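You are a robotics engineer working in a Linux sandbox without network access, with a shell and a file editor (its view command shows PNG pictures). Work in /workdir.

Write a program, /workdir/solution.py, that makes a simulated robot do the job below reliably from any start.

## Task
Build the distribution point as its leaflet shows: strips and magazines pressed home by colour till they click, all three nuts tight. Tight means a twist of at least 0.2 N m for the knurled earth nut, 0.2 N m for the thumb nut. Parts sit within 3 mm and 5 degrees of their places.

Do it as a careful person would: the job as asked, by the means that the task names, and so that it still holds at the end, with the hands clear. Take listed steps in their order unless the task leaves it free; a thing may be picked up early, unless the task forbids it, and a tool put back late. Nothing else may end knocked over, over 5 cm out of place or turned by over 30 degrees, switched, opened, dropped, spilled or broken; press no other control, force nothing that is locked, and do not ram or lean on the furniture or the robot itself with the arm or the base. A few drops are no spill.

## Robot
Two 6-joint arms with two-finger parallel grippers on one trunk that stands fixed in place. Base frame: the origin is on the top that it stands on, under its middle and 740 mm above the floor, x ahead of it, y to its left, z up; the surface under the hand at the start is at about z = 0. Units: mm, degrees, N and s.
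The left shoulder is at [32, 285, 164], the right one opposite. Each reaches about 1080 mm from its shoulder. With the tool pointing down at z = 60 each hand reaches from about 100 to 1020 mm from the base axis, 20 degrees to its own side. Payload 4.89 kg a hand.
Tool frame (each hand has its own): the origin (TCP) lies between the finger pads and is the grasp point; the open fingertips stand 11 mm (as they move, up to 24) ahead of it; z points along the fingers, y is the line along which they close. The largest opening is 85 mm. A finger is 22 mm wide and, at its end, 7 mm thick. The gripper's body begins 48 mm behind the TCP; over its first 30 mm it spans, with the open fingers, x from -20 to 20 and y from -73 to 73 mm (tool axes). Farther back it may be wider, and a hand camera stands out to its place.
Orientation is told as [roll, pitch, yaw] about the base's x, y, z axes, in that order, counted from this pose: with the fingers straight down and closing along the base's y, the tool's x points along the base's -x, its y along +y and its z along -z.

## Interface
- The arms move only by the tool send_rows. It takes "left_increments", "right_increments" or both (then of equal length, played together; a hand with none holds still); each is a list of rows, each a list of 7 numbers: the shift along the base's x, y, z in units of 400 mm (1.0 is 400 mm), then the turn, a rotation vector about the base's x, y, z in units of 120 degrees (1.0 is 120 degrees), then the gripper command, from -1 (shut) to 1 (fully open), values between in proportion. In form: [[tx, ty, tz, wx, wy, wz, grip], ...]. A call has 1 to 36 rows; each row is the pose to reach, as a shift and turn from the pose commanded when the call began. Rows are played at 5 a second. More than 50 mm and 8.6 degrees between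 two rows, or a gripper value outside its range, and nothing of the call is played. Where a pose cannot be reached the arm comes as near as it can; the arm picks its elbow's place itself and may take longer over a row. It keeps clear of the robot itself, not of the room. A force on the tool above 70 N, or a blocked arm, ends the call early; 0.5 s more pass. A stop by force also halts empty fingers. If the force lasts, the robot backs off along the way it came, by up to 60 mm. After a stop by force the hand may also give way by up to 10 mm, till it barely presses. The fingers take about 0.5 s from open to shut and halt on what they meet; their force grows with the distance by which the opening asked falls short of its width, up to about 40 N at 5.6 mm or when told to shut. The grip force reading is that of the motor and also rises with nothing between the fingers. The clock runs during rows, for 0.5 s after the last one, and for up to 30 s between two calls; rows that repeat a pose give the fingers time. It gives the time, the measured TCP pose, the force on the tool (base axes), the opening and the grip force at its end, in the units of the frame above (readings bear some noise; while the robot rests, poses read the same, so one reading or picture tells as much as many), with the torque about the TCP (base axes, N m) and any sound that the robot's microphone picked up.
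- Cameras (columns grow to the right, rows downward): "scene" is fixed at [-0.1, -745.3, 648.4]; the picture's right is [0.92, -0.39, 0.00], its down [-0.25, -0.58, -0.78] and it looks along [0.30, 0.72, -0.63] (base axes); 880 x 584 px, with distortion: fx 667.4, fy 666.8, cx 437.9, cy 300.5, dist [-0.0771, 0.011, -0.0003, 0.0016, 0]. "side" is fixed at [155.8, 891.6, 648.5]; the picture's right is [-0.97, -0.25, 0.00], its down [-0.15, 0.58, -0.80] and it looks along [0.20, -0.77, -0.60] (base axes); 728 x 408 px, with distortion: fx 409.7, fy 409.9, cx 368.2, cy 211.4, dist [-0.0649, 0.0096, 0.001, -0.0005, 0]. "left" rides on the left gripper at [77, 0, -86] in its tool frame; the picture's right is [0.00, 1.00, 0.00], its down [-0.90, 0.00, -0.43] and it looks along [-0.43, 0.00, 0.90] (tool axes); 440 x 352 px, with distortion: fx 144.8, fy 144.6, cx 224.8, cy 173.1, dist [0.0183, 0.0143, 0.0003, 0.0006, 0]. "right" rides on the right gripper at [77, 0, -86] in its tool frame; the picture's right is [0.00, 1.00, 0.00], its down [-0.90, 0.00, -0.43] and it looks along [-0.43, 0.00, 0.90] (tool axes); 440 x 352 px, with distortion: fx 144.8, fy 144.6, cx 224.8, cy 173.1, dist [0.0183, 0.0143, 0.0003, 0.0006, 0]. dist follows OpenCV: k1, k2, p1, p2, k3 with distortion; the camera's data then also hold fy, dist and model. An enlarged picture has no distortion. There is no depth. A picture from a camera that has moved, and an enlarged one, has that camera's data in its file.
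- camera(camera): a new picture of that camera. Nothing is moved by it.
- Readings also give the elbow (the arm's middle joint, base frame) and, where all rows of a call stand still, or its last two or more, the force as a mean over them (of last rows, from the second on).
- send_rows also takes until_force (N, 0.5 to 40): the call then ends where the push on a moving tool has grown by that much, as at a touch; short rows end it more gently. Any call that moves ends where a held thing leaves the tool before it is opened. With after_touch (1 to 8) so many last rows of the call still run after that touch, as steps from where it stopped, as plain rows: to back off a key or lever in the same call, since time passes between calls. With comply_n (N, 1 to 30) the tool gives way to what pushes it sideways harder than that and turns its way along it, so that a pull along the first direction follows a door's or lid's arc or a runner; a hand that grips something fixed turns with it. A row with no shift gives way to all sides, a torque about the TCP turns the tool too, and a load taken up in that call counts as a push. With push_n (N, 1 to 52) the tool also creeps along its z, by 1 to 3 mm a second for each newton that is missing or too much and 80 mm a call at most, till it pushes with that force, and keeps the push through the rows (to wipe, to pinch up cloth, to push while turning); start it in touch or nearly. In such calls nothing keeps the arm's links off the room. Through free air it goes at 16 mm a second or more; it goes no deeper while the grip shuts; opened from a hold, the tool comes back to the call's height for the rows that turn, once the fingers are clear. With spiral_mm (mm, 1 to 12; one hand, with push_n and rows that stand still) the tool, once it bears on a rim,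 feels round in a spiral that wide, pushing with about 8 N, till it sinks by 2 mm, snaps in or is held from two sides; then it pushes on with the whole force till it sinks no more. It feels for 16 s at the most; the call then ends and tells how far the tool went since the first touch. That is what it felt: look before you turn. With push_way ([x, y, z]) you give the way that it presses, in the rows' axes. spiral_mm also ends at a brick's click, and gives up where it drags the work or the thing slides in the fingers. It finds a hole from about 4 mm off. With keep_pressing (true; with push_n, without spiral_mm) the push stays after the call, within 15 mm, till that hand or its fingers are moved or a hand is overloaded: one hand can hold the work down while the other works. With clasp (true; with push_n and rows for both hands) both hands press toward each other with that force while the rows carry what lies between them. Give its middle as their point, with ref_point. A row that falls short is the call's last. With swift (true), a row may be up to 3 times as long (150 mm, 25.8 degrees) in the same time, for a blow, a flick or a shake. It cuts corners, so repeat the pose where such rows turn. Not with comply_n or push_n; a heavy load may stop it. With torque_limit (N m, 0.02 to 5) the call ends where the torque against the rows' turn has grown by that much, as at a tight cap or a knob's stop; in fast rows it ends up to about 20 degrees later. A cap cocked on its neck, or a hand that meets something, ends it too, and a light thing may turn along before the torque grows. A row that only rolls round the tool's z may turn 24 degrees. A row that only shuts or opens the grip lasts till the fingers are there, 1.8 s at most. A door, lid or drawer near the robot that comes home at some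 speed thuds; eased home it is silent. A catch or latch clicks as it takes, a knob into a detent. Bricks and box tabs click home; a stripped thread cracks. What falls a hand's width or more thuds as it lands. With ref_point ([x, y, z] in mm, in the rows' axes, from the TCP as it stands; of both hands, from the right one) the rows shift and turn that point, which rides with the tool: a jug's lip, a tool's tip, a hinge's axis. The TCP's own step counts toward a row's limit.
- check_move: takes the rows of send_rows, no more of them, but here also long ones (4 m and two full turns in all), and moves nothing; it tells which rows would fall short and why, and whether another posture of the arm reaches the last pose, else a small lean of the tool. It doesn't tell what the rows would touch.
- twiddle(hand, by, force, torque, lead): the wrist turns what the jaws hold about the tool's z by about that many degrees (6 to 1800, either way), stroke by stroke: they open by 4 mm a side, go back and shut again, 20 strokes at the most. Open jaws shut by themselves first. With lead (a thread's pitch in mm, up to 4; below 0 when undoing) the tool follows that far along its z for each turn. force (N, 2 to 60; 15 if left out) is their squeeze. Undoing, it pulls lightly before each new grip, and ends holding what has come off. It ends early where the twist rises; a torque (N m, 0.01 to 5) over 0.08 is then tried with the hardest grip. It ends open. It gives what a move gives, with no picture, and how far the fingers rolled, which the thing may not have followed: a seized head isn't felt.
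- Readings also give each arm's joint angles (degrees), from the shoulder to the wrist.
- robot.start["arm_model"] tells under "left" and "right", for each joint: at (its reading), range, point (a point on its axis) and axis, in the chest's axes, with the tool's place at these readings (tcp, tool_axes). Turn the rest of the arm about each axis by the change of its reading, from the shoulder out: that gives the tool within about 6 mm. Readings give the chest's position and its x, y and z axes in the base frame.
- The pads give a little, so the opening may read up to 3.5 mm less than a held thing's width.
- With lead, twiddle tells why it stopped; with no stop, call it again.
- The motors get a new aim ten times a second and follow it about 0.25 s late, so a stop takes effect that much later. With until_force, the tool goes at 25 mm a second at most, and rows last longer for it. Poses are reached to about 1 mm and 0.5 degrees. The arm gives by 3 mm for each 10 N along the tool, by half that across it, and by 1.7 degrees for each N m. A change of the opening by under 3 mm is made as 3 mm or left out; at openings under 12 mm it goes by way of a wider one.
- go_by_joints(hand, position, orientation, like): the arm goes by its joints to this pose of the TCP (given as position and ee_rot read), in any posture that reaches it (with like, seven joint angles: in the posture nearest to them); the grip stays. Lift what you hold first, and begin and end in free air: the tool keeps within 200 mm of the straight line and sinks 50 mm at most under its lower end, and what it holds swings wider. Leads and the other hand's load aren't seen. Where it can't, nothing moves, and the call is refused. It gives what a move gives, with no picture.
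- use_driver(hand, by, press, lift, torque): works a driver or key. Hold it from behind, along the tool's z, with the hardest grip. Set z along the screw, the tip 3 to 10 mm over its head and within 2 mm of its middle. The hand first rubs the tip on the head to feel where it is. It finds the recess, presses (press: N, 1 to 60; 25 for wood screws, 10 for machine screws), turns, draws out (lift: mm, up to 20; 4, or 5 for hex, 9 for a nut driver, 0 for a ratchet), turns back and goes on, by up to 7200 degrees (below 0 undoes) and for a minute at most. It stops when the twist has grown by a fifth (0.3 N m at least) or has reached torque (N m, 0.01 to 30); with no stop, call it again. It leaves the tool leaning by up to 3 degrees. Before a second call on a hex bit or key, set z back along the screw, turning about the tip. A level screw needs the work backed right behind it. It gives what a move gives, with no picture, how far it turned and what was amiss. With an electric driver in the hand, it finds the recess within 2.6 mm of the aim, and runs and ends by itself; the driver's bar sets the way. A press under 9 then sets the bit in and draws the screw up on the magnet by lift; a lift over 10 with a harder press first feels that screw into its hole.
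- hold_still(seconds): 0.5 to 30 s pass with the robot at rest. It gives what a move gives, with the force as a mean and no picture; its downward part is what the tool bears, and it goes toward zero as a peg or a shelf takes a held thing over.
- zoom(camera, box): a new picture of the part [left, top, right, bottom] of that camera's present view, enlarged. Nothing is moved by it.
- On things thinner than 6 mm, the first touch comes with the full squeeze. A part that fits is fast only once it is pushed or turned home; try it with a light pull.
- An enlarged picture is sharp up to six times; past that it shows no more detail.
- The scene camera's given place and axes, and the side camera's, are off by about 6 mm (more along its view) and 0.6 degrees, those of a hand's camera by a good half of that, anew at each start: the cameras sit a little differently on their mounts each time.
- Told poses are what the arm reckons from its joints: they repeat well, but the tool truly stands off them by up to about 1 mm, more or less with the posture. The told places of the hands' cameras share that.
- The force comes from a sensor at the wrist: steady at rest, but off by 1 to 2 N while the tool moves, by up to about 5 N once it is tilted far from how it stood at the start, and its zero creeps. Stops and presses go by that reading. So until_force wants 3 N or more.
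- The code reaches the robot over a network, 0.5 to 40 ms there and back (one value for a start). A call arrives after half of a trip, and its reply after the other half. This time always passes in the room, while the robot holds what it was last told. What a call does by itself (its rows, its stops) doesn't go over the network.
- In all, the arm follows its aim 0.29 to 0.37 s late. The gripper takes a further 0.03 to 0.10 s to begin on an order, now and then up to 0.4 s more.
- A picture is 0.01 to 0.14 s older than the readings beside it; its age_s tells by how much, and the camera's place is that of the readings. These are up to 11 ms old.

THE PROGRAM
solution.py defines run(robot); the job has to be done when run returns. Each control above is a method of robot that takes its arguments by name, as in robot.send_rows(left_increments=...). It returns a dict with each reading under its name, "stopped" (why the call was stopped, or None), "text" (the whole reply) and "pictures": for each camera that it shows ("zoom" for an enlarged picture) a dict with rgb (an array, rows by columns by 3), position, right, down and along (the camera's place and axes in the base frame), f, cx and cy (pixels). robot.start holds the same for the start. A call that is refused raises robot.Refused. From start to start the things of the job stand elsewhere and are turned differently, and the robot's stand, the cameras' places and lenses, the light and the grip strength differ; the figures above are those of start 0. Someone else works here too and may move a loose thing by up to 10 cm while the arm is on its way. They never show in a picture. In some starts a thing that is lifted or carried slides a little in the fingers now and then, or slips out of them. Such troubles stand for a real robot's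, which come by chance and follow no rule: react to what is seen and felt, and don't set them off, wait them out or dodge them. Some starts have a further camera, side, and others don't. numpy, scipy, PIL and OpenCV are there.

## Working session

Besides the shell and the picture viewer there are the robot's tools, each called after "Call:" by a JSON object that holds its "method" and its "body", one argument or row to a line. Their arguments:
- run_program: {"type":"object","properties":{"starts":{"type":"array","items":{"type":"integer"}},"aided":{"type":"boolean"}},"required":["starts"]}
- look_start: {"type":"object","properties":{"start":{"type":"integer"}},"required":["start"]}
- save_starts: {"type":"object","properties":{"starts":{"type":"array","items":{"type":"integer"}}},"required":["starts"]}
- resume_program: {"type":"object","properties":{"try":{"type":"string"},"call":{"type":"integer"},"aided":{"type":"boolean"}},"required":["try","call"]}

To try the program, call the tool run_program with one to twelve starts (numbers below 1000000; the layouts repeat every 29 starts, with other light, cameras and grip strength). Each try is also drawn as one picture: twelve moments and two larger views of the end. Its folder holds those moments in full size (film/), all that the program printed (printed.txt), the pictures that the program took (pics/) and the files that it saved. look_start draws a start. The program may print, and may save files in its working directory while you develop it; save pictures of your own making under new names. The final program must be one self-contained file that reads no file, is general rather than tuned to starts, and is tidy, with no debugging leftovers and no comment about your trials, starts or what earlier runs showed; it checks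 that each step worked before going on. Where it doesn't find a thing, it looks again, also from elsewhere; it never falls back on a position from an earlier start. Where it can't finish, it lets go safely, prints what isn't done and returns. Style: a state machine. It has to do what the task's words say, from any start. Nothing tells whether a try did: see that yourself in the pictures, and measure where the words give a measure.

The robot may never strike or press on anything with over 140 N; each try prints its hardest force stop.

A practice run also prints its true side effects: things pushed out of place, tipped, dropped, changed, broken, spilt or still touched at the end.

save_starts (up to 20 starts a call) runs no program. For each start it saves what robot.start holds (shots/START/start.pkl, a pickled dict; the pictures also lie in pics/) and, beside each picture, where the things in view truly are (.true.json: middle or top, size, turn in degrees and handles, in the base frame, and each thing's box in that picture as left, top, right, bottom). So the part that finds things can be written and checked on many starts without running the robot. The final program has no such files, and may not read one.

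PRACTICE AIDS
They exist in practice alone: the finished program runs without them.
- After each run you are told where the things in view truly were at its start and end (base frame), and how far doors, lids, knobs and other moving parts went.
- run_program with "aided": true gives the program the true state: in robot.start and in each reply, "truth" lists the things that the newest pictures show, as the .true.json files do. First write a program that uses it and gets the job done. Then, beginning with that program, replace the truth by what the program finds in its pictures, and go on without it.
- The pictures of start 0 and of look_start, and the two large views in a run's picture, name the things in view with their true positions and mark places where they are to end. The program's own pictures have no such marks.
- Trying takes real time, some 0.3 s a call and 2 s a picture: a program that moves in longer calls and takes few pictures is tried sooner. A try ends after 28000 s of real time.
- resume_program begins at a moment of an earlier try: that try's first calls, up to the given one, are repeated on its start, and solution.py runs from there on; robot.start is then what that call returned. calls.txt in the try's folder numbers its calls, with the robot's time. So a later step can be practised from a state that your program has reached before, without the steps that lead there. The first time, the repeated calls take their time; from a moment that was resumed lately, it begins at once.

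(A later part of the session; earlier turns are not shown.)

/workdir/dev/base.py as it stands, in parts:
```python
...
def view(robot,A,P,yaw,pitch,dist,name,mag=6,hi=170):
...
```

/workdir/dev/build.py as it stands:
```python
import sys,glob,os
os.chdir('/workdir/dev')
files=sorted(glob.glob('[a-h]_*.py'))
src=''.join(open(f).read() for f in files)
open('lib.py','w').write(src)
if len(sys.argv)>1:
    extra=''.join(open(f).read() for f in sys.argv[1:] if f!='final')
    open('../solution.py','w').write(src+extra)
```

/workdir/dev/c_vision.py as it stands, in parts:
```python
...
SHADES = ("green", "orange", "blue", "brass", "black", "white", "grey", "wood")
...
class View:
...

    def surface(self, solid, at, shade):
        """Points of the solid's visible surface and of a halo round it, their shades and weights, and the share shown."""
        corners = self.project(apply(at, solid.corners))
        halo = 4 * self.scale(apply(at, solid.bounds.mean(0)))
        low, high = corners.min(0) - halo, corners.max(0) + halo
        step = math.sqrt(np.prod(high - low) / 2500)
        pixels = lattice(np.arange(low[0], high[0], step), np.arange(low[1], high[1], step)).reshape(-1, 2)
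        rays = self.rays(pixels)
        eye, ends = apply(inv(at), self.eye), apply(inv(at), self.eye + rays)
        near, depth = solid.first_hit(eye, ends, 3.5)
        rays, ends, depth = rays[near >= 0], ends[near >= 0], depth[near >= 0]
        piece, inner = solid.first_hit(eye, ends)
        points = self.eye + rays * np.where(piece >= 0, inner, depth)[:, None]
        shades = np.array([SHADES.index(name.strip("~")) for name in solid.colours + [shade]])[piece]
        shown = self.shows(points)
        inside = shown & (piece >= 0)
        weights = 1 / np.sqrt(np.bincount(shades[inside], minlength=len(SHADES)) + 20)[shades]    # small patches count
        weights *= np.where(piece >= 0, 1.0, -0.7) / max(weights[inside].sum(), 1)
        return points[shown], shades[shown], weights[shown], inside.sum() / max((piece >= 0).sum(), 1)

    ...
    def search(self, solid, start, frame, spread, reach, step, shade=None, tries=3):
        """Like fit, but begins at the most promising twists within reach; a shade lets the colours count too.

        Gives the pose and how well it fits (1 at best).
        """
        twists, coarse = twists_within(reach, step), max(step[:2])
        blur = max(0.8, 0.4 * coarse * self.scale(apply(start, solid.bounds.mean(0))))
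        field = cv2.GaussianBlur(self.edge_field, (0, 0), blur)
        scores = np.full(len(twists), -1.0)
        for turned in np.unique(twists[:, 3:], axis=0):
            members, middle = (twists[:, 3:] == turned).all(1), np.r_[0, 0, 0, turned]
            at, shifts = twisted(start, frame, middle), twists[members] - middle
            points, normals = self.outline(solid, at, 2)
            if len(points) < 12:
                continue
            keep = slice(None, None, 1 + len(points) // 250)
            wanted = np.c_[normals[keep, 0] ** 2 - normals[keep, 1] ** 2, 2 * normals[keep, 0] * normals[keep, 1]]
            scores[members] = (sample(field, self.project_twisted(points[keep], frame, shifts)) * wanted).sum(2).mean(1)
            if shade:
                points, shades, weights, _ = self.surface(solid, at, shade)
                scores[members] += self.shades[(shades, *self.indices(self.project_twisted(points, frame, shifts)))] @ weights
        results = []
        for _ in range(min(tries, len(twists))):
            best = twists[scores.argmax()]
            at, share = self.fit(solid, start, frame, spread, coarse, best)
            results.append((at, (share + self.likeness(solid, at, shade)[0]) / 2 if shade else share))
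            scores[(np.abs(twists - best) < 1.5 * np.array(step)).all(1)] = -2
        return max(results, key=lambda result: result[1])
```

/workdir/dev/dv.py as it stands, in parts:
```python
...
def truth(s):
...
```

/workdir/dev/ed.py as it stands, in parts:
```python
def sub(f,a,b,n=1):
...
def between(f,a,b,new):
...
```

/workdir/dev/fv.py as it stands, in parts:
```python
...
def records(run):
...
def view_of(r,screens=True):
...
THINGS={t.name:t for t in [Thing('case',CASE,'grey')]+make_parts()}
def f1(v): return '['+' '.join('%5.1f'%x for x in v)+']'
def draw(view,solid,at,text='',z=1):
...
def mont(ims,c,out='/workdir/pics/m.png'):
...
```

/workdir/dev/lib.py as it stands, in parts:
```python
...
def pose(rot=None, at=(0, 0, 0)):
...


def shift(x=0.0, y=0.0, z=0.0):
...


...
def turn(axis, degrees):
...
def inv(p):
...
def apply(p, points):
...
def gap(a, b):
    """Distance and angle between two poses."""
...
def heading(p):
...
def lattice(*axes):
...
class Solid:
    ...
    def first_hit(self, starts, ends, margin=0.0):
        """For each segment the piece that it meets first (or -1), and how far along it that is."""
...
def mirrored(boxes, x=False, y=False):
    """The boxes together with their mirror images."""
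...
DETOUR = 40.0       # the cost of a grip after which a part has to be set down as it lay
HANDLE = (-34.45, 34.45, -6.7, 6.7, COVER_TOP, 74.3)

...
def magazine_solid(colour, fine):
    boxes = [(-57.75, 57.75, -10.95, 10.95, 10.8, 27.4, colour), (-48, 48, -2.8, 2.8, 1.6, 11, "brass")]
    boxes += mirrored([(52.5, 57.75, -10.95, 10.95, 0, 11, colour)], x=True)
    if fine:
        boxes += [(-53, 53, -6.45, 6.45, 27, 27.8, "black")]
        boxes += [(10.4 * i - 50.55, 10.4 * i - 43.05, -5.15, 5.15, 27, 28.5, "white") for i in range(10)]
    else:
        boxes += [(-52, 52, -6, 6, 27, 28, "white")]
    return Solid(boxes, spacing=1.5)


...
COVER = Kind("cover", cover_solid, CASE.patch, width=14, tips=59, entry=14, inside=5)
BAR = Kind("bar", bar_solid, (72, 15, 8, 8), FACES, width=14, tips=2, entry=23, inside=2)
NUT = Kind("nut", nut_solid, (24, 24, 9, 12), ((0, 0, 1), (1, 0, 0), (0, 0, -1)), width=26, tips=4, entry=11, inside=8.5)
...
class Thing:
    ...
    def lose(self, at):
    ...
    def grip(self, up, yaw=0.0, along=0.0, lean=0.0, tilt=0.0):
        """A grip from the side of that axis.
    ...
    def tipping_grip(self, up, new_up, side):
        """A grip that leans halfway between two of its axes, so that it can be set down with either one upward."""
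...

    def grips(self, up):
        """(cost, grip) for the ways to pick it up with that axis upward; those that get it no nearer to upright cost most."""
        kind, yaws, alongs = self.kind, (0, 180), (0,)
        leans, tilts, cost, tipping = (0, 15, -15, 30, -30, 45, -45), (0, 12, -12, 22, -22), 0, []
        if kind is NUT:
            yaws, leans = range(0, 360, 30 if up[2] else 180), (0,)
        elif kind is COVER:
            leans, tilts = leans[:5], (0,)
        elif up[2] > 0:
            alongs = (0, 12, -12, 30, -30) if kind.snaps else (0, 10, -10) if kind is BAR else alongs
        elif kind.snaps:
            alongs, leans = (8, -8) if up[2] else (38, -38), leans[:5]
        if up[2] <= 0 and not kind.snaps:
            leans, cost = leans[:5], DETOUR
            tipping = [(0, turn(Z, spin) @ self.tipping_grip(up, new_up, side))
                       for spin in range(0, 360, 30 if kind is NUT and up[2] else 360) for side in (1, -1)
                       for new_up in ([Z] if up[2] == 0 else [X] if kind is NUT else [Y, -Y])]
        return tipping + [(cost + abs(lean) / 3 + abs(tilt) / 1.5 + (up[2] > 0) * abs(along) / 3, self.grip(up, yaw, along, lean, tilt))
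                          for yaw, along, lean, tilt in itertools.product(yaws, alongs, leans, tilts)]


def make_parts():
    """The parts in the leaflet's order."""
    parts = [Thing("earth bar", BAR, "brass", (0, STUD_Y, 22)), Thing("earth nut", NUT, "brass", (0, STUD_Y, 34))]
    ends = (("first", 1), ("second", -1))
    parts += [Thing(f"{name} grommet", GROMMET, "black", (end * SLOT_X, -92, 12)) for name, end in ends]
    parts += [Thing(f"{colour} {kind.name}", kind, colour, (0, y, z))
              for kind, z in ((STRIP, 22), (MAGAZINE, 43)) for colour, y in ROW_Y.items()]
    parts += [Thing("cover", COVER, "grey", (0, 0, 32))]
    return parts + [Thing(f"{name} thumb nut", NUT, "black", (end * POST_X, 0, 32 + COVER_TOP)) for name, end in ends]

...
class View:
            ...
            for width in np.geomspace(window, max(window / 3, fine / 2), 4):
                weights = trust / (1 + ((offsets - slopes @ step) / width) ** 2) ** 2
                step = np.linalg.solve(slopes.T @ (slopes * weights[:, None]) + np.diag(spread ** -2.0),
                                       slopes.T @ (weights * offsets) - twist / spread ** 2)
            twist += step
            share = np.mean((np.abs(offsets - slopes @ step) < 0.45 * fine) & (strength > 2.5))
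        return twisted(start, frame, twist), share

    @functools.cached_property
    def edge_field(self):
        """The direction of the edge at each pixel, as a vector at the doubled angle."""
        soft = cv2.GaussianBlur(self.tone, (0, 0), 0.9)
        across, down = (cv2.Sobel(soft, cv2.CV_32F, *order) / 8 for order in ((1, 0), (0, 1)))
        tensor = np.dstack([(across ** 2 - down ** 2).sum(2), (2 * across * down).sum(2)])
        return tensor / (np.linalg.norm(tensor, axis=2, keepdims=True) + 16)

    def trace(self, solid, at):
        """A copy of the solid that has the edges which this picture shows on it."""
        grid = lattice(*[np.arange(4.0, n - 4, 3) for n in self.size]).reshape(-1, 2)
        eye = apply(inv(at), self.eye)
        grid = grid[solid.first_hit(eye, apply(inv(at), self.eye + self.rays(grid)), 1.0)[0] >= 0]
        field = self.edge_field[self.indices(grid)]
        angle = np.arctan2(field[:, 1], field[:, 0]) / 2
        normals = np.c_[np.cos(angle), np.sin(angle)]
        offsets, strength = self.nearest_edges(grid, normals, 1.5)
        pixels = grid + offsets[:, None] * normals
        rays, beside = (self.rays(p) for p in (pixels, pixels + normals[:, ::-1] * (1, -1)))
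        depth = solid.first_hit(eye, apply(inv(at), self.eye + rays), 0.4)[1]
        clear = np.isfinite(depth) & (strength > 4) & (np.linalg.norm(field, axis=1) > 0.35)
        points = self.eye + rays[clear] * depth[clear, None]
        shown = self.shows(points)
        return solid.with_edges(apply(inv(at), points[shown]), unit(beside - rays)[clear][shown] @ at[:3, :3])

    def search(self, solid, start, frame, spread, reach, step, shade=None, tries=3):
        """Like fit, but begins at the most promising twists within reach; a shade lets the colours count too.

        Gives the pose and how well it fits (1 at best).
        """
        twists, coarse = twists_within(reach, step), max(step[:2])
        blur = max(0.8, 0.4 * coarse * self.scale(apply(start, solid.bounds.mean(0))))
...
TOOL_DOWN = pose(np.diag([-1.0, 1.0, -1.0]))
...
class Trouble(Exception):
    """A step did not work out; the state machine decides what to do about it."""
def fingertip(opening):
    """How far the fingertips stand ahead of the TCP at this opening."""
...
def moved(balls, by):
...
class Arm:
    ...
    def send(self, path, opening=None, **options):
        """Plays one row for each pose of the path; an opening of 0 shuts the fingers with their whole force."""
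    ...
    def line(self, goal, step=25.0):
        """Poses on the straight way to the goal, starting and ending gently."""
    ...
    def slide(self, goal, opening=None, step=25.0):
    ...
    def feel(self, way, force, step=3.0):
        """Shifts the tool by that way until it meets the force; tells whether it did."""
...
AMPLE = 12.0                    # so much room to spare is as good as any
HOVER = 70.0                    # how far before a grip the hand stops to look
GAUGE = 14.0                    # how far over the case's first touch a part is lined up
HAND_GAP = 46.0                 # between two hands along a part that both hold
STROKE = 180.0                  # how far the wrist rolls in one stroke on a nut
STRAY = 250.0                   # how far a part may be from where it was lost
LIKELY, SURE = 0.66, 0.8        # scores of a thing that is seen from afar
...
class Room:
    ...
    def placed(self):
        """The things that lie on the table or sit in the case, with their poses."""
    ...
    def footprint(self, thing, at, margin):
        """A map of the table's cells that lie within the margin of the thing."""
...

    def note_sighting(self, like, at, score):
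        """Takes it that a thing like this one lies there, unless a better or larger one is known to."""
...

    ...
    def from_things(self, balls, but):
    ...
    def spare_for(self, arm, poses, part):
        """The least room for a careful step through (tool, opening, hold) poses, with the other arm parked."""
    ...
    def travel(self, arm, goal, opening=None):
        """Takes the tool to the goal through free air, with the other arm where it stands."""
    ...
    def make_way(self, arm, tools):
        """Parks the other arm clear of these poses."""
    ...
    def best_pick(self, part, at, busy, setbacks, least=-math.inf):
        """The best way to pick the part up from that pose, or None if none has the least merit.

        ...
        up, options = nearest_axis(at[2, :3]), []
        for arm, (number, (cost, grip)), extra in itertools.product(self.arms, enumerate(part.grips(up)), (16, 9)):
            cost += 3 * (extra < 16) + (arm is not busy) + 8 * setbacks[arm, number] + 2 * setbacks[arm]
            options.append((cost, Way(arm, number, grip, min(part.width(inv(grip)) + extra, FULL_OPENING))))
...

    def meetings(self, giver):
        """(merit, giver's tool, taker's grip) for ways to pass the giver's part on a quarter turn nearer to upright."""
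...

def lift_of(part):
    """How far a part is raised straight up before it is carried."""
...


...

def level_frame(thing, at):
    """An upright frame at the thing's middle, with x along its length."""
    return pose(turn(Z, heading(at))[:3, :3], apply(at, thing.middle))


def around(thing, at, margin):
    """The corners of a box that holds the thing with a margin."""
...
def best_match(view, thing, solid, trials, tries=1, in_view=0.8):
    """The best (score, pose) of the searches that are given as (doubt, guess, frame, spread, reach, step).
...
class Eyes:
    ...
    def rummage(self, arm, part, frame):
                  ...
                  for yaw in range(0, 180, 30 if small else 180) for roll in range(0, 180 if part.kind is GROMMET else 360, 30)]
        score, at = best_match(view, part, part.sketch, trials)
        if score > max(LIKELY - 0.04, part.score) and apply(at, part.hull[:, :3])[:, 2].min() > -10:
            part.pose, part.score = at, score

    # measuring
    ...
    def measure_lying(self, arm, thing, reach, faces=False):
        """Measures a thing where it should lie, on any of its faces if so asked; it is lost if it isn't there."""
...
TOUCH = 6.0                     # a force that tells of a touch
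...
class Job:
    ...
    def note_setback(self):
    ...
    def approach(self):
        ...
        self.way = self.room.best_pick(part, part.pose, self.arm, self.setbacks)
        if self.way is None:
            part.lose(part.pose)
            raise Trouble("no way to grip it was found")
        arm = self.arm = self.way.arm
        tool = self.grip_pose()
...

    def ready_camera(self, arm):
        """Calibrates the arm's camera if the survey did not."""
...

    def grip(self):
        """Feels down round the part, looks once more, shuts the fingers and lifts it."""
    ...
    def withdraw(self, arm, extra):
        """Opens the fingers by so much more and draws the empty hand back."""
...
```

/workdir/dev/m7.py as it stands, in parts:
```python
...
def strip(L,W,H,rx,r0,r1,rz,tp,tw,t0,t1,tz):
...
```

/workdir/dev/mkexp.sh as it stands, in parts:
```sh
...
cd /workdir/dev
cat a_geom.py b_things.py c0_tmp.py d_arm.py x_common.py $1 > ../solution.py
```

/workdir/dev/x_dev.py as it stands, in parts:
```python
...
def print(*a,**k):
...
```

```bash
cd /workdir/dev; mkdir -p old021; cp [a-g]_*.py x_dev.py old021/; cat ed.py; cat q1.py; python3 - <<'E'
from ed import *
sub('b_things.py','''    boxes = [(-57.75, 57.75, -10.95, 10.95, 10.8, 27.4, colour), (-48, 48, -2.8, 2.8, 1.6, 11, "brass")]
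    boxes += mirrored([(52.5, 57.75, -10.95, 10.95, 0, 11, colour)], x=True)
''','''    boxes = [(-57.75, 57.75, -10.95, 10.95, 10.7, 27.4, colour), (-48, 48, -2.6, 2.6, 1.6, 11, "brass"),
             (-46.7, 46.7, -1.5, 1.5, 0.1, 11, "brass")]
    boxes += mirrored([(52.2, 57.75, -10.95, 10.95, 0, 11, colour)], x=True)
''')
between('b_things.py','    def grips(self, up):','def make_parts():','''    @functools.cache
    def grips(self, up):
        """(cost, grip) for the ways to pick it up with that axis upward; those that get it no nearer to upright cost most."""
        kind, up, upright = self.kind, np.array(up), up[2] > 0
        yaws, alongs, leans, tilts = (0, 180), (0,), (0, 15, -15, 30, -30, 45, -45)[:7 if upright else 5], (0, 12, -12, 22, -22)
        if kind is NUT:
            yaws, leans = range(0, 360, 30 if up[2] else 180), (0,)
        elif kind is COVER:
            leans, tilts = leans[:5], (0,)
        elif kind is BAR:
            alongs = (0, 10, -10, 24, -24)
        elif kind.snaps:
            alongs = (0, 12, -12, 30, -30, 45, -45) if upright else (8, -8, 23, -23, 38, -38)
        tilts = [tilt for tilt in tilts if abs(up @ self.size) - 3 - 28 * abs(math.sin(math.radians(tilt))) > 3]
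        options = []
        if not upright and not kind.snaps:
            options = [(abs(along) / 3, shift(along) @ turn(Z, spin) @ self.tipping_grip(up, new_up, side))
                       for spin in range(0, 360, 30 if kind is NUT and up[2] else 360) for along in alongs for side in (1, -1)
                       for new_up in ([Z] if up[2] == 0 else [X] if kind is NUT else [Y, -Y])]
        for yaw, along, lean, tilt in itertools.product(yaws, alongs, leans, tilts):
            off_middle = HAND_GAP - abs(along) if kind.snaps and up[1] else abs(along)
            cost = abs(lean) / 3 + abs(tilt) / 1.5 + off_middle / 3 + DETOUR * (not upright and not kind.snaps)
            options.append((cost, self.grip(up, yaw, along, lean, tilt)))
        return options


''')
sub('b_things.py','''HANDLE = (''','''HAND_GAP = 46.0     # between two hands along a part that both hold
HANDLE = (''')
sub('e_room.py','''HAND_GAP = 46.0                 # between two hands along a part that both hold
''','')
sub('e_room.py','enumerate(part.grips(up)), (16, 9)):\n            cost += 3 * (extra < 16) +','enumerate(part.grips(tuple(up))), (16, 9, 5.5)):\n            cost += (16 / extra) ** 2 - 1 +')
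sub('e_room.py','''    def meetings(self, giver):''','''    def drags(self, part):
        """(arm, tool, way) for the free ways to draw the part along with shut fingers on its top, the shortest first."""
        at = part.pose
        body = apply(at, lattice(*[np.linspace(a, b, 2 + int((b - a) / 6)) for a, b in part.solid.bounds.T]).reshape(-1, 3))
        frame = level_frame(part, at)
        touches = []
        for offset in ((0, 0), (0, 6), (0, -6), (part.size[0] / 4, 0), (-part.size[0] / 4, 0)):
            spot = apply(frame, (*offset, 0))[:2]
            top = body[np.linalg.norm(body[:, :2] - spot, axis=1) < 12, 2].max(initial=0.0)
            touches += [shift(*spot, top + fingertip(0)) @ turn(Z, heading(at) + spin) @ TOOL_DOWN for spin in range(0, 360, 45)]
        for distance, yaw in itertools.product((40, 70, 100), range(0, 360, 30)):
            way = (frame @ turn(Z, yaw))[:3, 0] * distance
            steps = [pose(at=way * share) for share in np.linspace(0, 1, distance // 10 + 1)]
            gaps = [self.from_things(np.c_[apply(step, body), np.zeros(len(body))], part) for step in steps]
            if min(gaps) > min(gaps[0], 2) - 1 and self.bare[self.footprint(part, steps[-1] @ at, 15) > 0].mean() > 0.9:
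                free = ((arm, tool, way) for tool in touches for arm in self.arms
                        if self.spare_for(arm, [(step @ tool, 0, None) for step in (*steps, shift(z=HOVER))], part) > 2)
                yield from itertools.islice(free, 1)

    def best_drag(self, part, tries):
        """A way to draw the part along, if possible one that soon lets it be gripped; each further try takes another."""
        useful, others = [], []
        for arm, tool, way in self.drags(part):
            if self.best_pick(part, pose(at=0.7 * way) @ part.pose, arm, collections.Counter(), -AMPLE):
                useful.append((arm, tool, way))
            else:
                others.insert(0, (arm, tool, way))
            if len(useful) > tries:
                break
        options = useful or others
        return options[tries % len(options)] if options else None

    def meetings(self, giver):''')
sub('f_eyes.py','''def level_frame(thing, at):
    """An upright frame at the thing's middle, with x along its length."""
    return pose(turn(Z, heading(at))[:3, :3], apply(at, thing.middle))


''','')
sub('e_room.py','''def lift_of(part):''','''def level_frame(thing, at):
    """An upright frame at the thing's middle, with x along its length."""
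    return pose(turn(Z, heading(at))[:3, :3], apply(at, thing.middle))


def lift_of(part):''')
sub('g_job.py','''        if self.way is None:
            part.lose(part.pose)
            raise Trouble("no way to grip it was found")
''','''        if self.way is None:
            return self.drag
''')
sub('g_job.py','''    def ready_camera(self, arm):''','''    def drag(self):
        """Draws a part that the fingers cannot get round into the open, with the fingertips on its top."""
        part, planned = self.part, self.part.pose
        drag = self.room.best_drag(part, self.setbacks["all"])
        if drag is None:
            part.lose(planned)
            raise Trouble("no way to grip or shift it was found")
        arm, tool, way = drag
        self.arm, hover = arm, shift(z=HOVER) @ tool
        self.room.make_way(arm, [tool, hover, pose(at=way) @ tool])
        self.ready_camera(arm)
        self.room.travel(arm, hover, 0)
        self.eyes.measure_lying(arm, part, 12)
        if np.greater(gap(planned, part.pose), (4, 6)).any():
            return self.approach
        arm.engaged = True
        arm.slide(shift(z=HOVER / 3) @ tool)
        if not arm.feel((0, 0, -HOVER / 2), TOUCH):
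            raise Trouble("the fingertips did not touch it")
        arm.send(arm.line(pose(at=way) @ arm.at, 6), push_n=TOUCH)
        part.pose = pose(at=way) @ part.pose
        self.withdraw(arm, 0)
        self.note_setback()
        self.eyes.measure_lying(arm, part, 12)
        return self.approach

    def ready_camera(self, arm):''')
sub('f_eyes.py','''        score, at = best_match(view, part, part.sketch, trials)
        if score > max(LIKELY - 0.04, part.score) and apply(at, part.hull[:, :3])[:, 2].min() > -10:
            part.pose, part.score = at, score
''','''        score, at = best_match(view, part, part.sketch, trials)
        if score > max(LIKELY - 0.04, part.score) and self.room.may_rest(part, at, view.eye):
            part.pose, part.score = at, score
''')
sub('e_room.py','''    def note_sighting(self, like, at, score):''','''    def may_rest(self, part, at, eye):
        """Whether the part can lie like this: borne by something, and not a fitted twin of it as the eye sees that."""
        hull, middle = moved(part.hull, at), apply(at, part.middle)
        twins = [(thing, inv(where)) for thing, where in self.placed() if thing.seated and thing.colour == part.colour == "black"]
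        if any(thing.block.first_hit(apply(back, [eye]), apply(back, [2 * middle - eye]), 2.0)[0][0] >= 0 for thing, back in twins):
            return False
        return hull[:, 2].min() > -10 and min(hull[:, 2].min(), self.from_things(hull, part)) < 20

    def note_sighting(self, like, at, score):''')
E
python3 build.py; python3 -c "
from lib import *
for p in make_parts()[:9:2]+make_parts()[1:2]:
    for up in p.kind.rests: print(p.name,up,len(p.grips(up)))
"
```

```text
def sub(f,a,b,n=1):
    s=open(f).read(); assert s.count(a)>=1,(f,a); assert n!=1 or s.count(a)==1,(f,a,s.count(a)); open(f,'w').write(s.replace(a,b))
def between(f,a,b,new):
    s=open(f).read(); i=s.index(a); j=s.index(b,i+1) if b else len(s); open(f,'w').write(s[:i]+new+s[j:])
from dv import *
NAMES={'distribution case':'case','cable grommet':'grommet','earth bar':'bar','case cover':'cover','terminal strip':'strip','arrester magazine':'magazine','knurled earth nut':'earth nut','thumb nut':'thumb nut'}
class Fake:
    def __init__(s,st): s.start=st; s.rows=0
def fake_room(s,rng):
    R=Room(Fake(pickle.load(open(f'/workdir/shots/{s}/start.pkl','rb'))))
    for a in R.arms:
        a.can_play=lambda path:True
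        def follow(path,opening=None,a=a):
            a.at=path[-1]; a.robot.rows+=len(path)+3.5
            if opening is not None: a.opening=opening
        a.follow=follow
    tr=truth(s); rng.shuffle(tr); bare=np.ones_like(R.bare); leaf=[t for t in tr if 'leaflet' in t['name']]
    if not any('distribution' in t['name'] for t in leaf): leaf.append({'centre':[630,[t for t in tr if t['name']=='distribution case'][0]['centre'][1]],'size':[420,193]})
    bare[R.cells[...,0]>min(t['centre'][0] for t in leaf)+120]=0
    for t in leaf: bare[(R.cells[...,0]>t['centre'][0]-100)&(abs(R.cells[...,1]-t['centre'][1])<t['size'][0]/2+5)]=0
    R.note_bare(bare)
    for t in tr:
        k=NAMES.get(t['name'])
        th=next((x for x in R.things if k and x.name.endswith(k) and x.pose is None),None)
        if th: th.pose=on_table(*t['centre'][:2],t['yaw'])@th.resting(Z if t['tilt']<45 else Y*rng.choice([1,-1]))
    return R
if __name__=='__main__':
  for s in map(int,sys.argv[2:]):
    t0=time.time(); R=fake_room(s,np.random.default_rng(int(sys.argv[1])+s)); busy=R.arms[0]; log=[]
    for a in R.arms: a.at=shift(z=450-a.at[2,3])@a.at
    try:
        R.travel(R.arms[1],R.arms[1].tool_pose(PARKS[0]))
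        for p in R.parts:
          if p.pose is None: log.append(p.name+' unseen'); continue
          if len(sys.argv[1])>1 and p.kind is not COVER: p.pose=on_table(*apply(p.pose,p.middle)[:2],heading(p.pose))@p.resting(p.kind.rests[-1 if sys.argv[1]=='10' else 1])
          for again in range(5):
            w=R.best_pick(p,p.pose,busy,collections.Counter())
            if not w: log.append(f'{p.name} NOPICK {p.pose[:2,3].round()}'); p.pose=None; break
            a=w.arm; g=w.grip; T=p.pose@g; busy=a
            R.make_way(a,[T,T@shift(z=-HOVER)]); R.travel(a,T@shift(z=-HOVER),w.opening)
            a.part,a.hold=p,p.squared(inv(g)); a.opening=p.width(a.hold); p.pose=None; a.at=shift(z=lift_of(p))@T
            lean=math.degrees(math.acos(min(1,-T[2,2]))); note=a.side[0]+(f'L{lean:.0f}' if lean>1 else '')+('n' if w.opening-a.opening<12 else '')
            while p.kind.snaps and not p.can_go_in(a.hold):
                Mt=R.meetings(a)
                if not Mt: note+=' NOMEET'; break
                m,given,g=Mt[0]; b=R.other(a); R.make_way(a,[given]); R.travel(a,given); T=given@a.hold@g
                R.travel(b,T@shift(z=-HOVER),40); b.at=T; b.part,b.hold,b.opening=p,inv(g),p.width(inv(g)); a.part=a.hold=None; a.opening=48; a.at=given@shift(z=-HOVER)
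                a=busy=b; note+=f'>{m:.0f}'
            S=R.seat_options(a,p,a.hold) if p.can_go_in(a.hold) else []
            if S:
                T=R.case.pose@p.seat@turn(Z,S[0][1])@inv(a.hold); H=R.hover_over(a,T,p,a.hold)[0]
                R.make_way(a,[T,H]); R.travel(a,H); p.seated=True; a.part=a.hold=None; log.append(note+f'/{S[0][0]:.0f}'); break
            T=R.best_spot(a,0)@inv(a.hold); H=shift(z=lift_of(p))@T; R.make_way(a,[T,H]); R.travel(a,H); p.pose=p.settled(T@a.hold); a.part=a.hold=None; log.append(note+'v')
    except Trouble as e: log.append(f'TROUBLE {p.name} {e}')
    print(s,'cpu',round(time.time()-t0),'s',round(R.arms[0].robot.rows/5),' '.join(log),flush=True)
earth bar (0, 0, 1) 210
earth bar (0, 1, 0) 160
earth bar (0, -1, 0) 160
earth bar (0, 0, -1) 170
first grommet (0, 0, 1) 70
first grommet (0, 1, 0) 32
first grommet (1, 0, 0) 52
green strip (0, 0, 1) 490
green strip (0, 1, 0) 300
green strip (0, -1, 0) 300
green strip (0, 0, -1) 300
blue strip (0, 0, 1) 490
blue strip (0, 1, 0) 300
blue strip (0, -1, 0) 300
blue strip (0, 0, -1) 300
orange magazine (0, 0, 1) 490
orange magazine (0, 1, 0) 300
orange magazine (0, -1, 0) 300
orange magazine (0, 0, -1) 300
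earth nut (0, 0, 1) 36
earth nut (1, 0, 0) 12
earth nut (0, 0, -1) 60
```

```bash
cd /workdir/dev; (python3 q1.py 0 $(seq 0 14) > /tmp/qa.txt &  python3 q1.py 0 $(seq 15 28) > /tmp/qb.txt; wait); cat /tmp/qa.txt /tmp/qb.txt | cut -c1-200
```

```text
0 cpu 10 s 143 r/10 r/12 r/11 r/10 r>12/11 l/12 l/12 l>12/1 l/2 r/1 r/11 r/11 r/12
1 cpu 12 s 122 r/11 r/12 r/11 r/12 l>12/11 r/12 r/12 r>12/1 l/2 r/2 r/11 r/12 r/12
2 cpu 9 s 131 r/11 r/11 r/12 r/12 r/12 r>12/11 l/12 r/2 l>12/1 l/1 l/11 l/12 l/11
3 cpu 12 s 170 l/11 l/11 ln/11 l/12 l/12 l>12/11 r>12/11 l>11/1 r>11/1 l/1 l/12 l/11 l/10
4 cpu 12 s 152 l/11 l/11 l/11 r/12 r>12/11 l>12/11 r/12 r>12/1 r/2 l/1 l/11 l/12 l/12
5 cpu 10 s 141 r/10 r/10 r/11 r/12 r>12/11 l/12 l/12 l>11/1 l/2 r/1 r/12 r/12 r/12
6 cpu 10 s 112 rL12/11 r/12 r/12 r/12 r/12 r/12 l/12 l/1 rL15>12/1 l/1 l/11 l/11 l/12
7 cpu 15 s 190 l/11 l/12 l/11 l/12 l>12/11 r>11/11 l>11/11 l>12/1 l/2 l/2 r/11 r/11 r/12
8 cpu 12 s 142 r/11 r/11 r/11 r/12 r/11 r>12/11 l/11 l/2 l>12/2 r>12/1 r/12 r/12 r/12
9 cpu 10 s 137 r/11 r/12 r/11 r/11 r/12 r>12/11 l/12 r/2 l>12/1 l/1 l/12 l/12 l/10
10 cpu 11 s 129 r/10 r/11 r/12 r/12 r/11 r/11 r/12 l>12/1 ln/2 l/2 l/12 l/12 l/12
11 cpu 10 s 188 r/11 r/12 l/11 r/11 l/12 r>12/11 l>12/11 rL15>12/1 l>11/1 rL30/2 r/11 r/12 r/12
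12 cpu 12 s 149 l/11 l/11 l/11 r/11 r>12/11 ln/12 l/12 l/1 r>12/1 l>12/1 r/12 r/11 r/12
13 cpu 9 s 166 r/11 r/11 r/11 r/11 r>12/11 l/12 l>12/11 r>12/1 l/1 l>12/1 l/12 l/11 l/11
14 cpu 10 s 174 r/10 r/11 l/12 r/12 l>11/12 r/12 l/11 r>11/2 rL15/1 l/2 l/11 l/10 l/12
15 cpu 13 s 153 r/11 r/12 lL22/11 lL12n/12 l>11/11 r>12/11 l/12 r/2 r/2 r>12/1 l/11 l/11 l/12
16 cpu 14 s 192 rL30/-1 rv l/11 rL45/4 rL45/5 r>12/11 rL15/11 r>12/11 r/1 r/1 r>12/1 lL15/12 r/11 r/12
17 cpu 12 s 153 r/11 r/11 r/12 r/11 r/11 r>11/12 l>11/12 r/1 r>12/2 l>12/2 r/12 r/11 r/12
18 cpu 11 s 151 l/11 l/11 l/12 l/11 lL15/12 r>12/11 l/12 l/1 rL15/2 rL30>12/1 l/11 r/12 r/12
19 cpu 14 s 169 earth bar NOPICK [ 582. -487.] r/4 rL30/3 r/5 r/10 l/12 l>11/11 r/2 r>11/1 rL15>12/1 l/12 l/11 r/12
20 cpu 39 s 204 rL30/1 lL12n/11 rv lL46/1 l/12 rL15/1 rL30>12/12 r/12 rL15/2 r/2 r>12/2 l/11 l/12 r/10
21 cpu 12 s 161 l/10 l/11 l/11 l/11 l/12 l>12/11 r>12/11 r/1 r/1 l>11/1 r/12 l/10 l/12
22 cpu 10 s 123 l/10 l/12 r/11 r/12 r>12/11 l/12 l/12 ln/1 l/1 rL15>12/1 l/11 l/12 l/12
23 cpu 10 s 138 r/11 r/12 r/11 r/12 r/12 r/12 r/12 r>12/1 l>11/1 l/1 l/11 l/12 l/12
24 cpu 9 s 136 r/11 r/12 r/12 r/12 r/12 r/12 r>12/11 l/1 l>12/1 r/2 l/11 l/11 l/12
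25 cpu 10 s 131 r/11 r/12 rL30/12 r/11 r>12/11 l/12 l>12/11 r/2 l/1 l/1 r/11 r/11 r/11
26 cpu 12 s 122 rL19/11 r/11 r/12 r/12 r>12/12 l/11 l/11 l>12/2 r/1 l/2 l/11 l/12 l/12
27 cpu 9 s 157 l/11 l/12 l/12 r/11 r/12 r/12 r>12/11 l/1 l>11/1 l/1 l/12 l/10 l/12
28 cpu 9 s 160 r/11 r/11 r/12 r/11 r/11 r/11 l>12/12 r/1 lL15>12/2 l>11/2 r/11 r/11 r/12
```

```bash
cd /workdir/dev; python3 - <<'E'
from q1 import *
for s in (19,16,20):
    print(s,[(t['name'],t['centre'],t['size'],t['yaw']) for t in truth(s) if 'leaflet' in t['name'] or t['centre'][0]>540])
E
ls ../shots/19/pics; python3 -c "
import cv2,numpy as np
ims=[cv2.imread(f'/workdir/shots/{s}/pics/000_scene.png') for s in (19,20)]
cv2.imwrite('/workdir/pics/m.png',np.hstack(ims))"
```

```text
19 [('earth bar', [582.0, -487.0, 6.0], [72.0, 14.0, 12.0], -16.0)]
16 [('earth bar', [559.0, -758.0, 6.0], [72.0, 14.0, 12.0], -42.0)]
20 [('distribution point leaflet', [631.0, -351.0, 133.0], [420.0, 193.0, 265.0], -90.0)]
000_left.json
000_left.png
000_left.true.json
000_right.json
000_right.png
000_right.true.json
000_scene.json
000_scene.png
000_scene.true.json
000_side.json
000_side.png
000_side.true.json
```

View /workdir/pics/m.png

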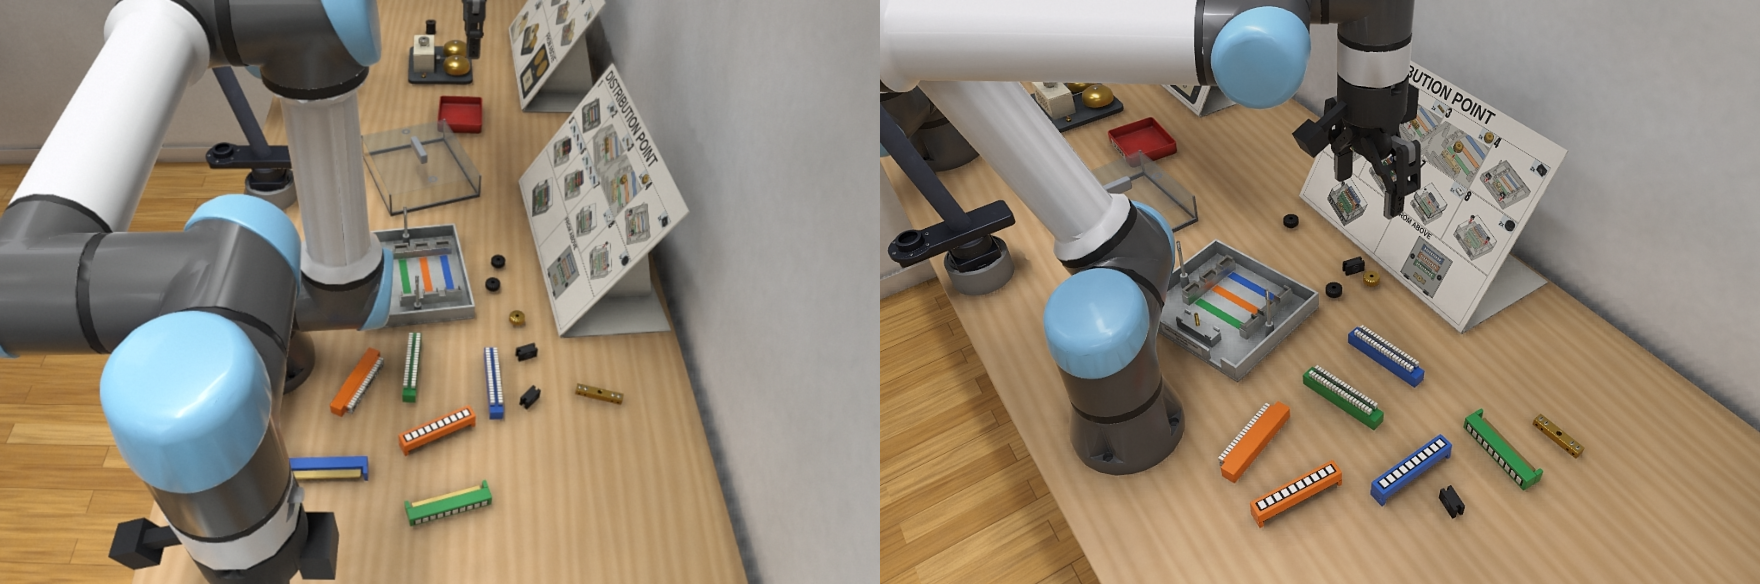

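```bash
cd /workdir/dev; python3 - <<'E'
from ed import *
sub('c_vision.py','''                points, shades, weights, _ = self.surface(solid, at, shade)
''','''                points, shades, weights, _ = self.surface(solid, at, shade, 500)
''')
sub('c_vision.py','def surface(self, solid, at, shade):','def surface(self, solid, at, shade, count=2500):')
sub('c_vision.py','step = math.sqrt(np.prod(high - low) / 2500)','step = math.sqrt(np.prod(high - low) / count)')
sub('c_vision.py','minlength=len(SHADES)) + 20)[shades]    # small patches count','minlength=len(SHADES)) + count / 125)[shades]')
sub('c_vision.py','max(weights[inside].sum(), 1)','max(weights[inside].sum(), math.sqrt(count) / 50)')
E
python3 build.py; cat > t11.py <<'E'
from fv import *
import time,sys
rng=np.random.default_rng(0)
for caller,n in (('rummage',10),('identify',60),('measure_lying',40)):
    R=[r for run in sys.argv[1:] for r in records(run) if r['caller']==caller and r['kind']=='match' and r['q']>0.6 and r['name'].strip('~')!='case']
    R=[R[i] for i in rng.permutation(len(R))[:n]]; t=time.process_time(); out=[]
    for r in R:
        th=THINGS[r['name'].strip('~')]; v=view_of(r)
        q,at=best_match(v,th,th.sketch if r['name'][-1]=='~' else th.solid,*r['args'])
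        d=np.linalg.norm(apply(at,th.middle)-apply(r['at'],th.middle)); out.append(q-r['q'])
        if abs(q-r['q'])>0.04 or d>2: print('  ',caller,r['k'],r['name'],round(r['q'],2),'->',round(q,2),'d',round(d,1),f1(r['at'][2,:3]),f1(at[2,:3]))
    print(caller,len(R),'cpu each',(time.process_time()-t)/len(R),'mean dq',np.mean(out))
E
python3 t11.py 021_start6 021_start12 021_start14
```

```text
   rummage 349 second grommet~ 0.74 -> 0.57 d 30.7 [  0.4   0.9  -0.1] [  0.4   0.8  -0.5]
   rummage 209 orange magazine~ 0.61 -> 0.7 d 8.3 [ -0.2   0.0  -1.0] [ -0.1  -0.0  -1.0]
   rummage 596 orange magazine~ 0.65 -> 0.67 d 4.1 [  0.2  -0.0  -1.0] [  0.3   0.0  -0.9]
   rummage 618 orange magazine~ 0.62 -> 0.78 d 23.0 [ -0.3   0.0  -0.9] [  0.0   0.0  -1.0]
   rummage 219 orange magazine~ 0.61 -> 0.72 d 1.5 [ -0.1  -0.0  -1.0] [ -0.0  -0.0  -1.0]
   rummage 404 second grommet~ 0.62 -> 0.61 d 8.5 [ -0.1   0.1   1.0] [ -0.1   0.1   1.0]
   rummage 228 orange magazine~ 0.64 -> 0.42 d 3.1 [ -0.4  -0.1  -0.9] [ -0.4   0.0  -0.9]
rummage 10 cpu each 4.998890253 mean dq -0.004071609020984962
   identify 288 orange magazine~ 0.76 -> 0.82 d 0.1 [  0.0   1.0  -0.0] [  0.0   1.0  -0.0]
   identify 54 orange magazine~ 0.82 -> 0.76 d 0.1 [  0.0   0.0   1.0] [ -0.0   0.0   1.0]
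   identify 202 green strip~ 0.77 -> 0.73 d 1.2 [  0.0   0.0   1.0] [ -0.0   0.0   1.0]
   identify 600 orange magazine~ 0.66 -> 0.85 d 0.6 [ -0.0   0.0  -1.0] [ -0.0   0.0  -1.0]
   identify 230 orange magazine~ 0.74 -> 0.8 d 0.3 [  0.0  -0.0  -1.0] [  0.0  -0.0  -1.0]
identify 60 cpu each 0.3437395749833333 mean dq 0.00434228189338731
   measure_lying 431 second grommet 0.83 -> 0.56 d 1.7 [ -0.0  -0.0   1.0] [ -0.1  -0.0   1.0]
   measure_lying 407 second grommet 0.84 -> 0.93 d 1.5 [  0.0   0.0   1.0] [ -0.0   0.0   1.0]
measure_lying 40 cpu each 0.33975123244999994 mean dq -0.00627463133731058
```

```bash
cd /workdir/dev; python3 - <<'E'
from fv import *
ims=[]
for run in ('021_start6','021_start9','021_start12','021_start14'):
    for r in records(run):
        if r['caller']=='rummage' and r['q']>0.6 and 'magazine' not in r['name']:
            th=THINGS[r['name'].strip('~')]; print(run,r['k'],r['name'],round(r['q'],2),f1(apply(r['at'],th.middle)),f1(r['at'][2,:3]))
            if len(ims)<12: ims.append(draw(view_of(r),th.sketch,r['at'],f"{run[9:]} {r['k']} {r['name']} {r['q']:.2f}"))
mont(ims,4)
E
```

```text
021_start6 254 second grommet~ 0.62 [251.5 -124.0  64.7] [  0.2  -0.2   1.0]
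021_start6 311 second grommet~ 0.61 [227.3 -103.2  40.3] [  0.4   0.1   0.9]
021_start6 336 second grommet~ 0.64 [408.2 -236.5  27.7] [ -0.4   0.8   0.5]
021_start6 338 second grommet~ 0.62 [227.6 -106.1  43.4] [ -0.0   1.0  -0.0]
021_start6 349 second grommet~ 0.74 [406.5 -228.6  28.1] [  0.4   0.9  -0.1]
021_start6 360 second grommet~ 0.81 [398.6 -224.2  58.6] [  0.4  -0.0   0.9]
021_start6 404 second grommet~ 0.62 [234.9 -111.1  37.0] [ -0.1   0.1   1.0]
021_start6 426 second grommet~ 0.67 [226.4 -105.3  24.5] [ -0.0   0.0   1.0]
021_start6 490 second grommet~ 0.67 [225.4 -103.8  33.5] [ -0.1  -0.0   1.0]
021_start9 94 earth bar~ 0.8 [394.3 -28.7 -62.5] [  0.2  -0.0  -1.0]
021_start9 118 earth bar~ 0.72 [387.7 -31.3  -8.6] [  0.4  -0.9   0.0]
021_start9 135 earth bar~ 0.73 [387.4 -28.6 -12.4] [  0.0   1.0   0.0]
021_start9 171 earth nut~ 0.7 [454.3 -142.0  21.5] [  0.0  -0.0   1.0]
021_start12 138 earth nut~ 0.79 [380.9 -180.9  22.0] [  0.0  -1.0  -0.0]
021_start12 155 earth nut~ 0.63 [380.6 -180.3  19.5] [ -0.0  -1.0   0.0]
021_start12 223 earth nut~ 0.77 [380.6 -179.3  24.9] [  0.0  -1.0  -0.0]
021_start12 260 earth nut~ 0.6 [379.9 -230.7  40.2] [  0.0   1.0   0.1]
021_start12 319 first grommet~ 0.63 [265.5 -130.0  27.0] [ -0.1   0.5   0.9]
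021_start12 320 first grommet~ 0.68 [450.8 -140.4  35.2] [  0.4  -0.1   0.9]
021_start12 419 orange strip~ 0.84 [335.3 -130.3  45.3] [  0.1   1.0   0.1]
021_start14 113 earth nut~ 0.86 [363.6 -277.9 -25.7] [ -0.0  -0.0   1.0]
```

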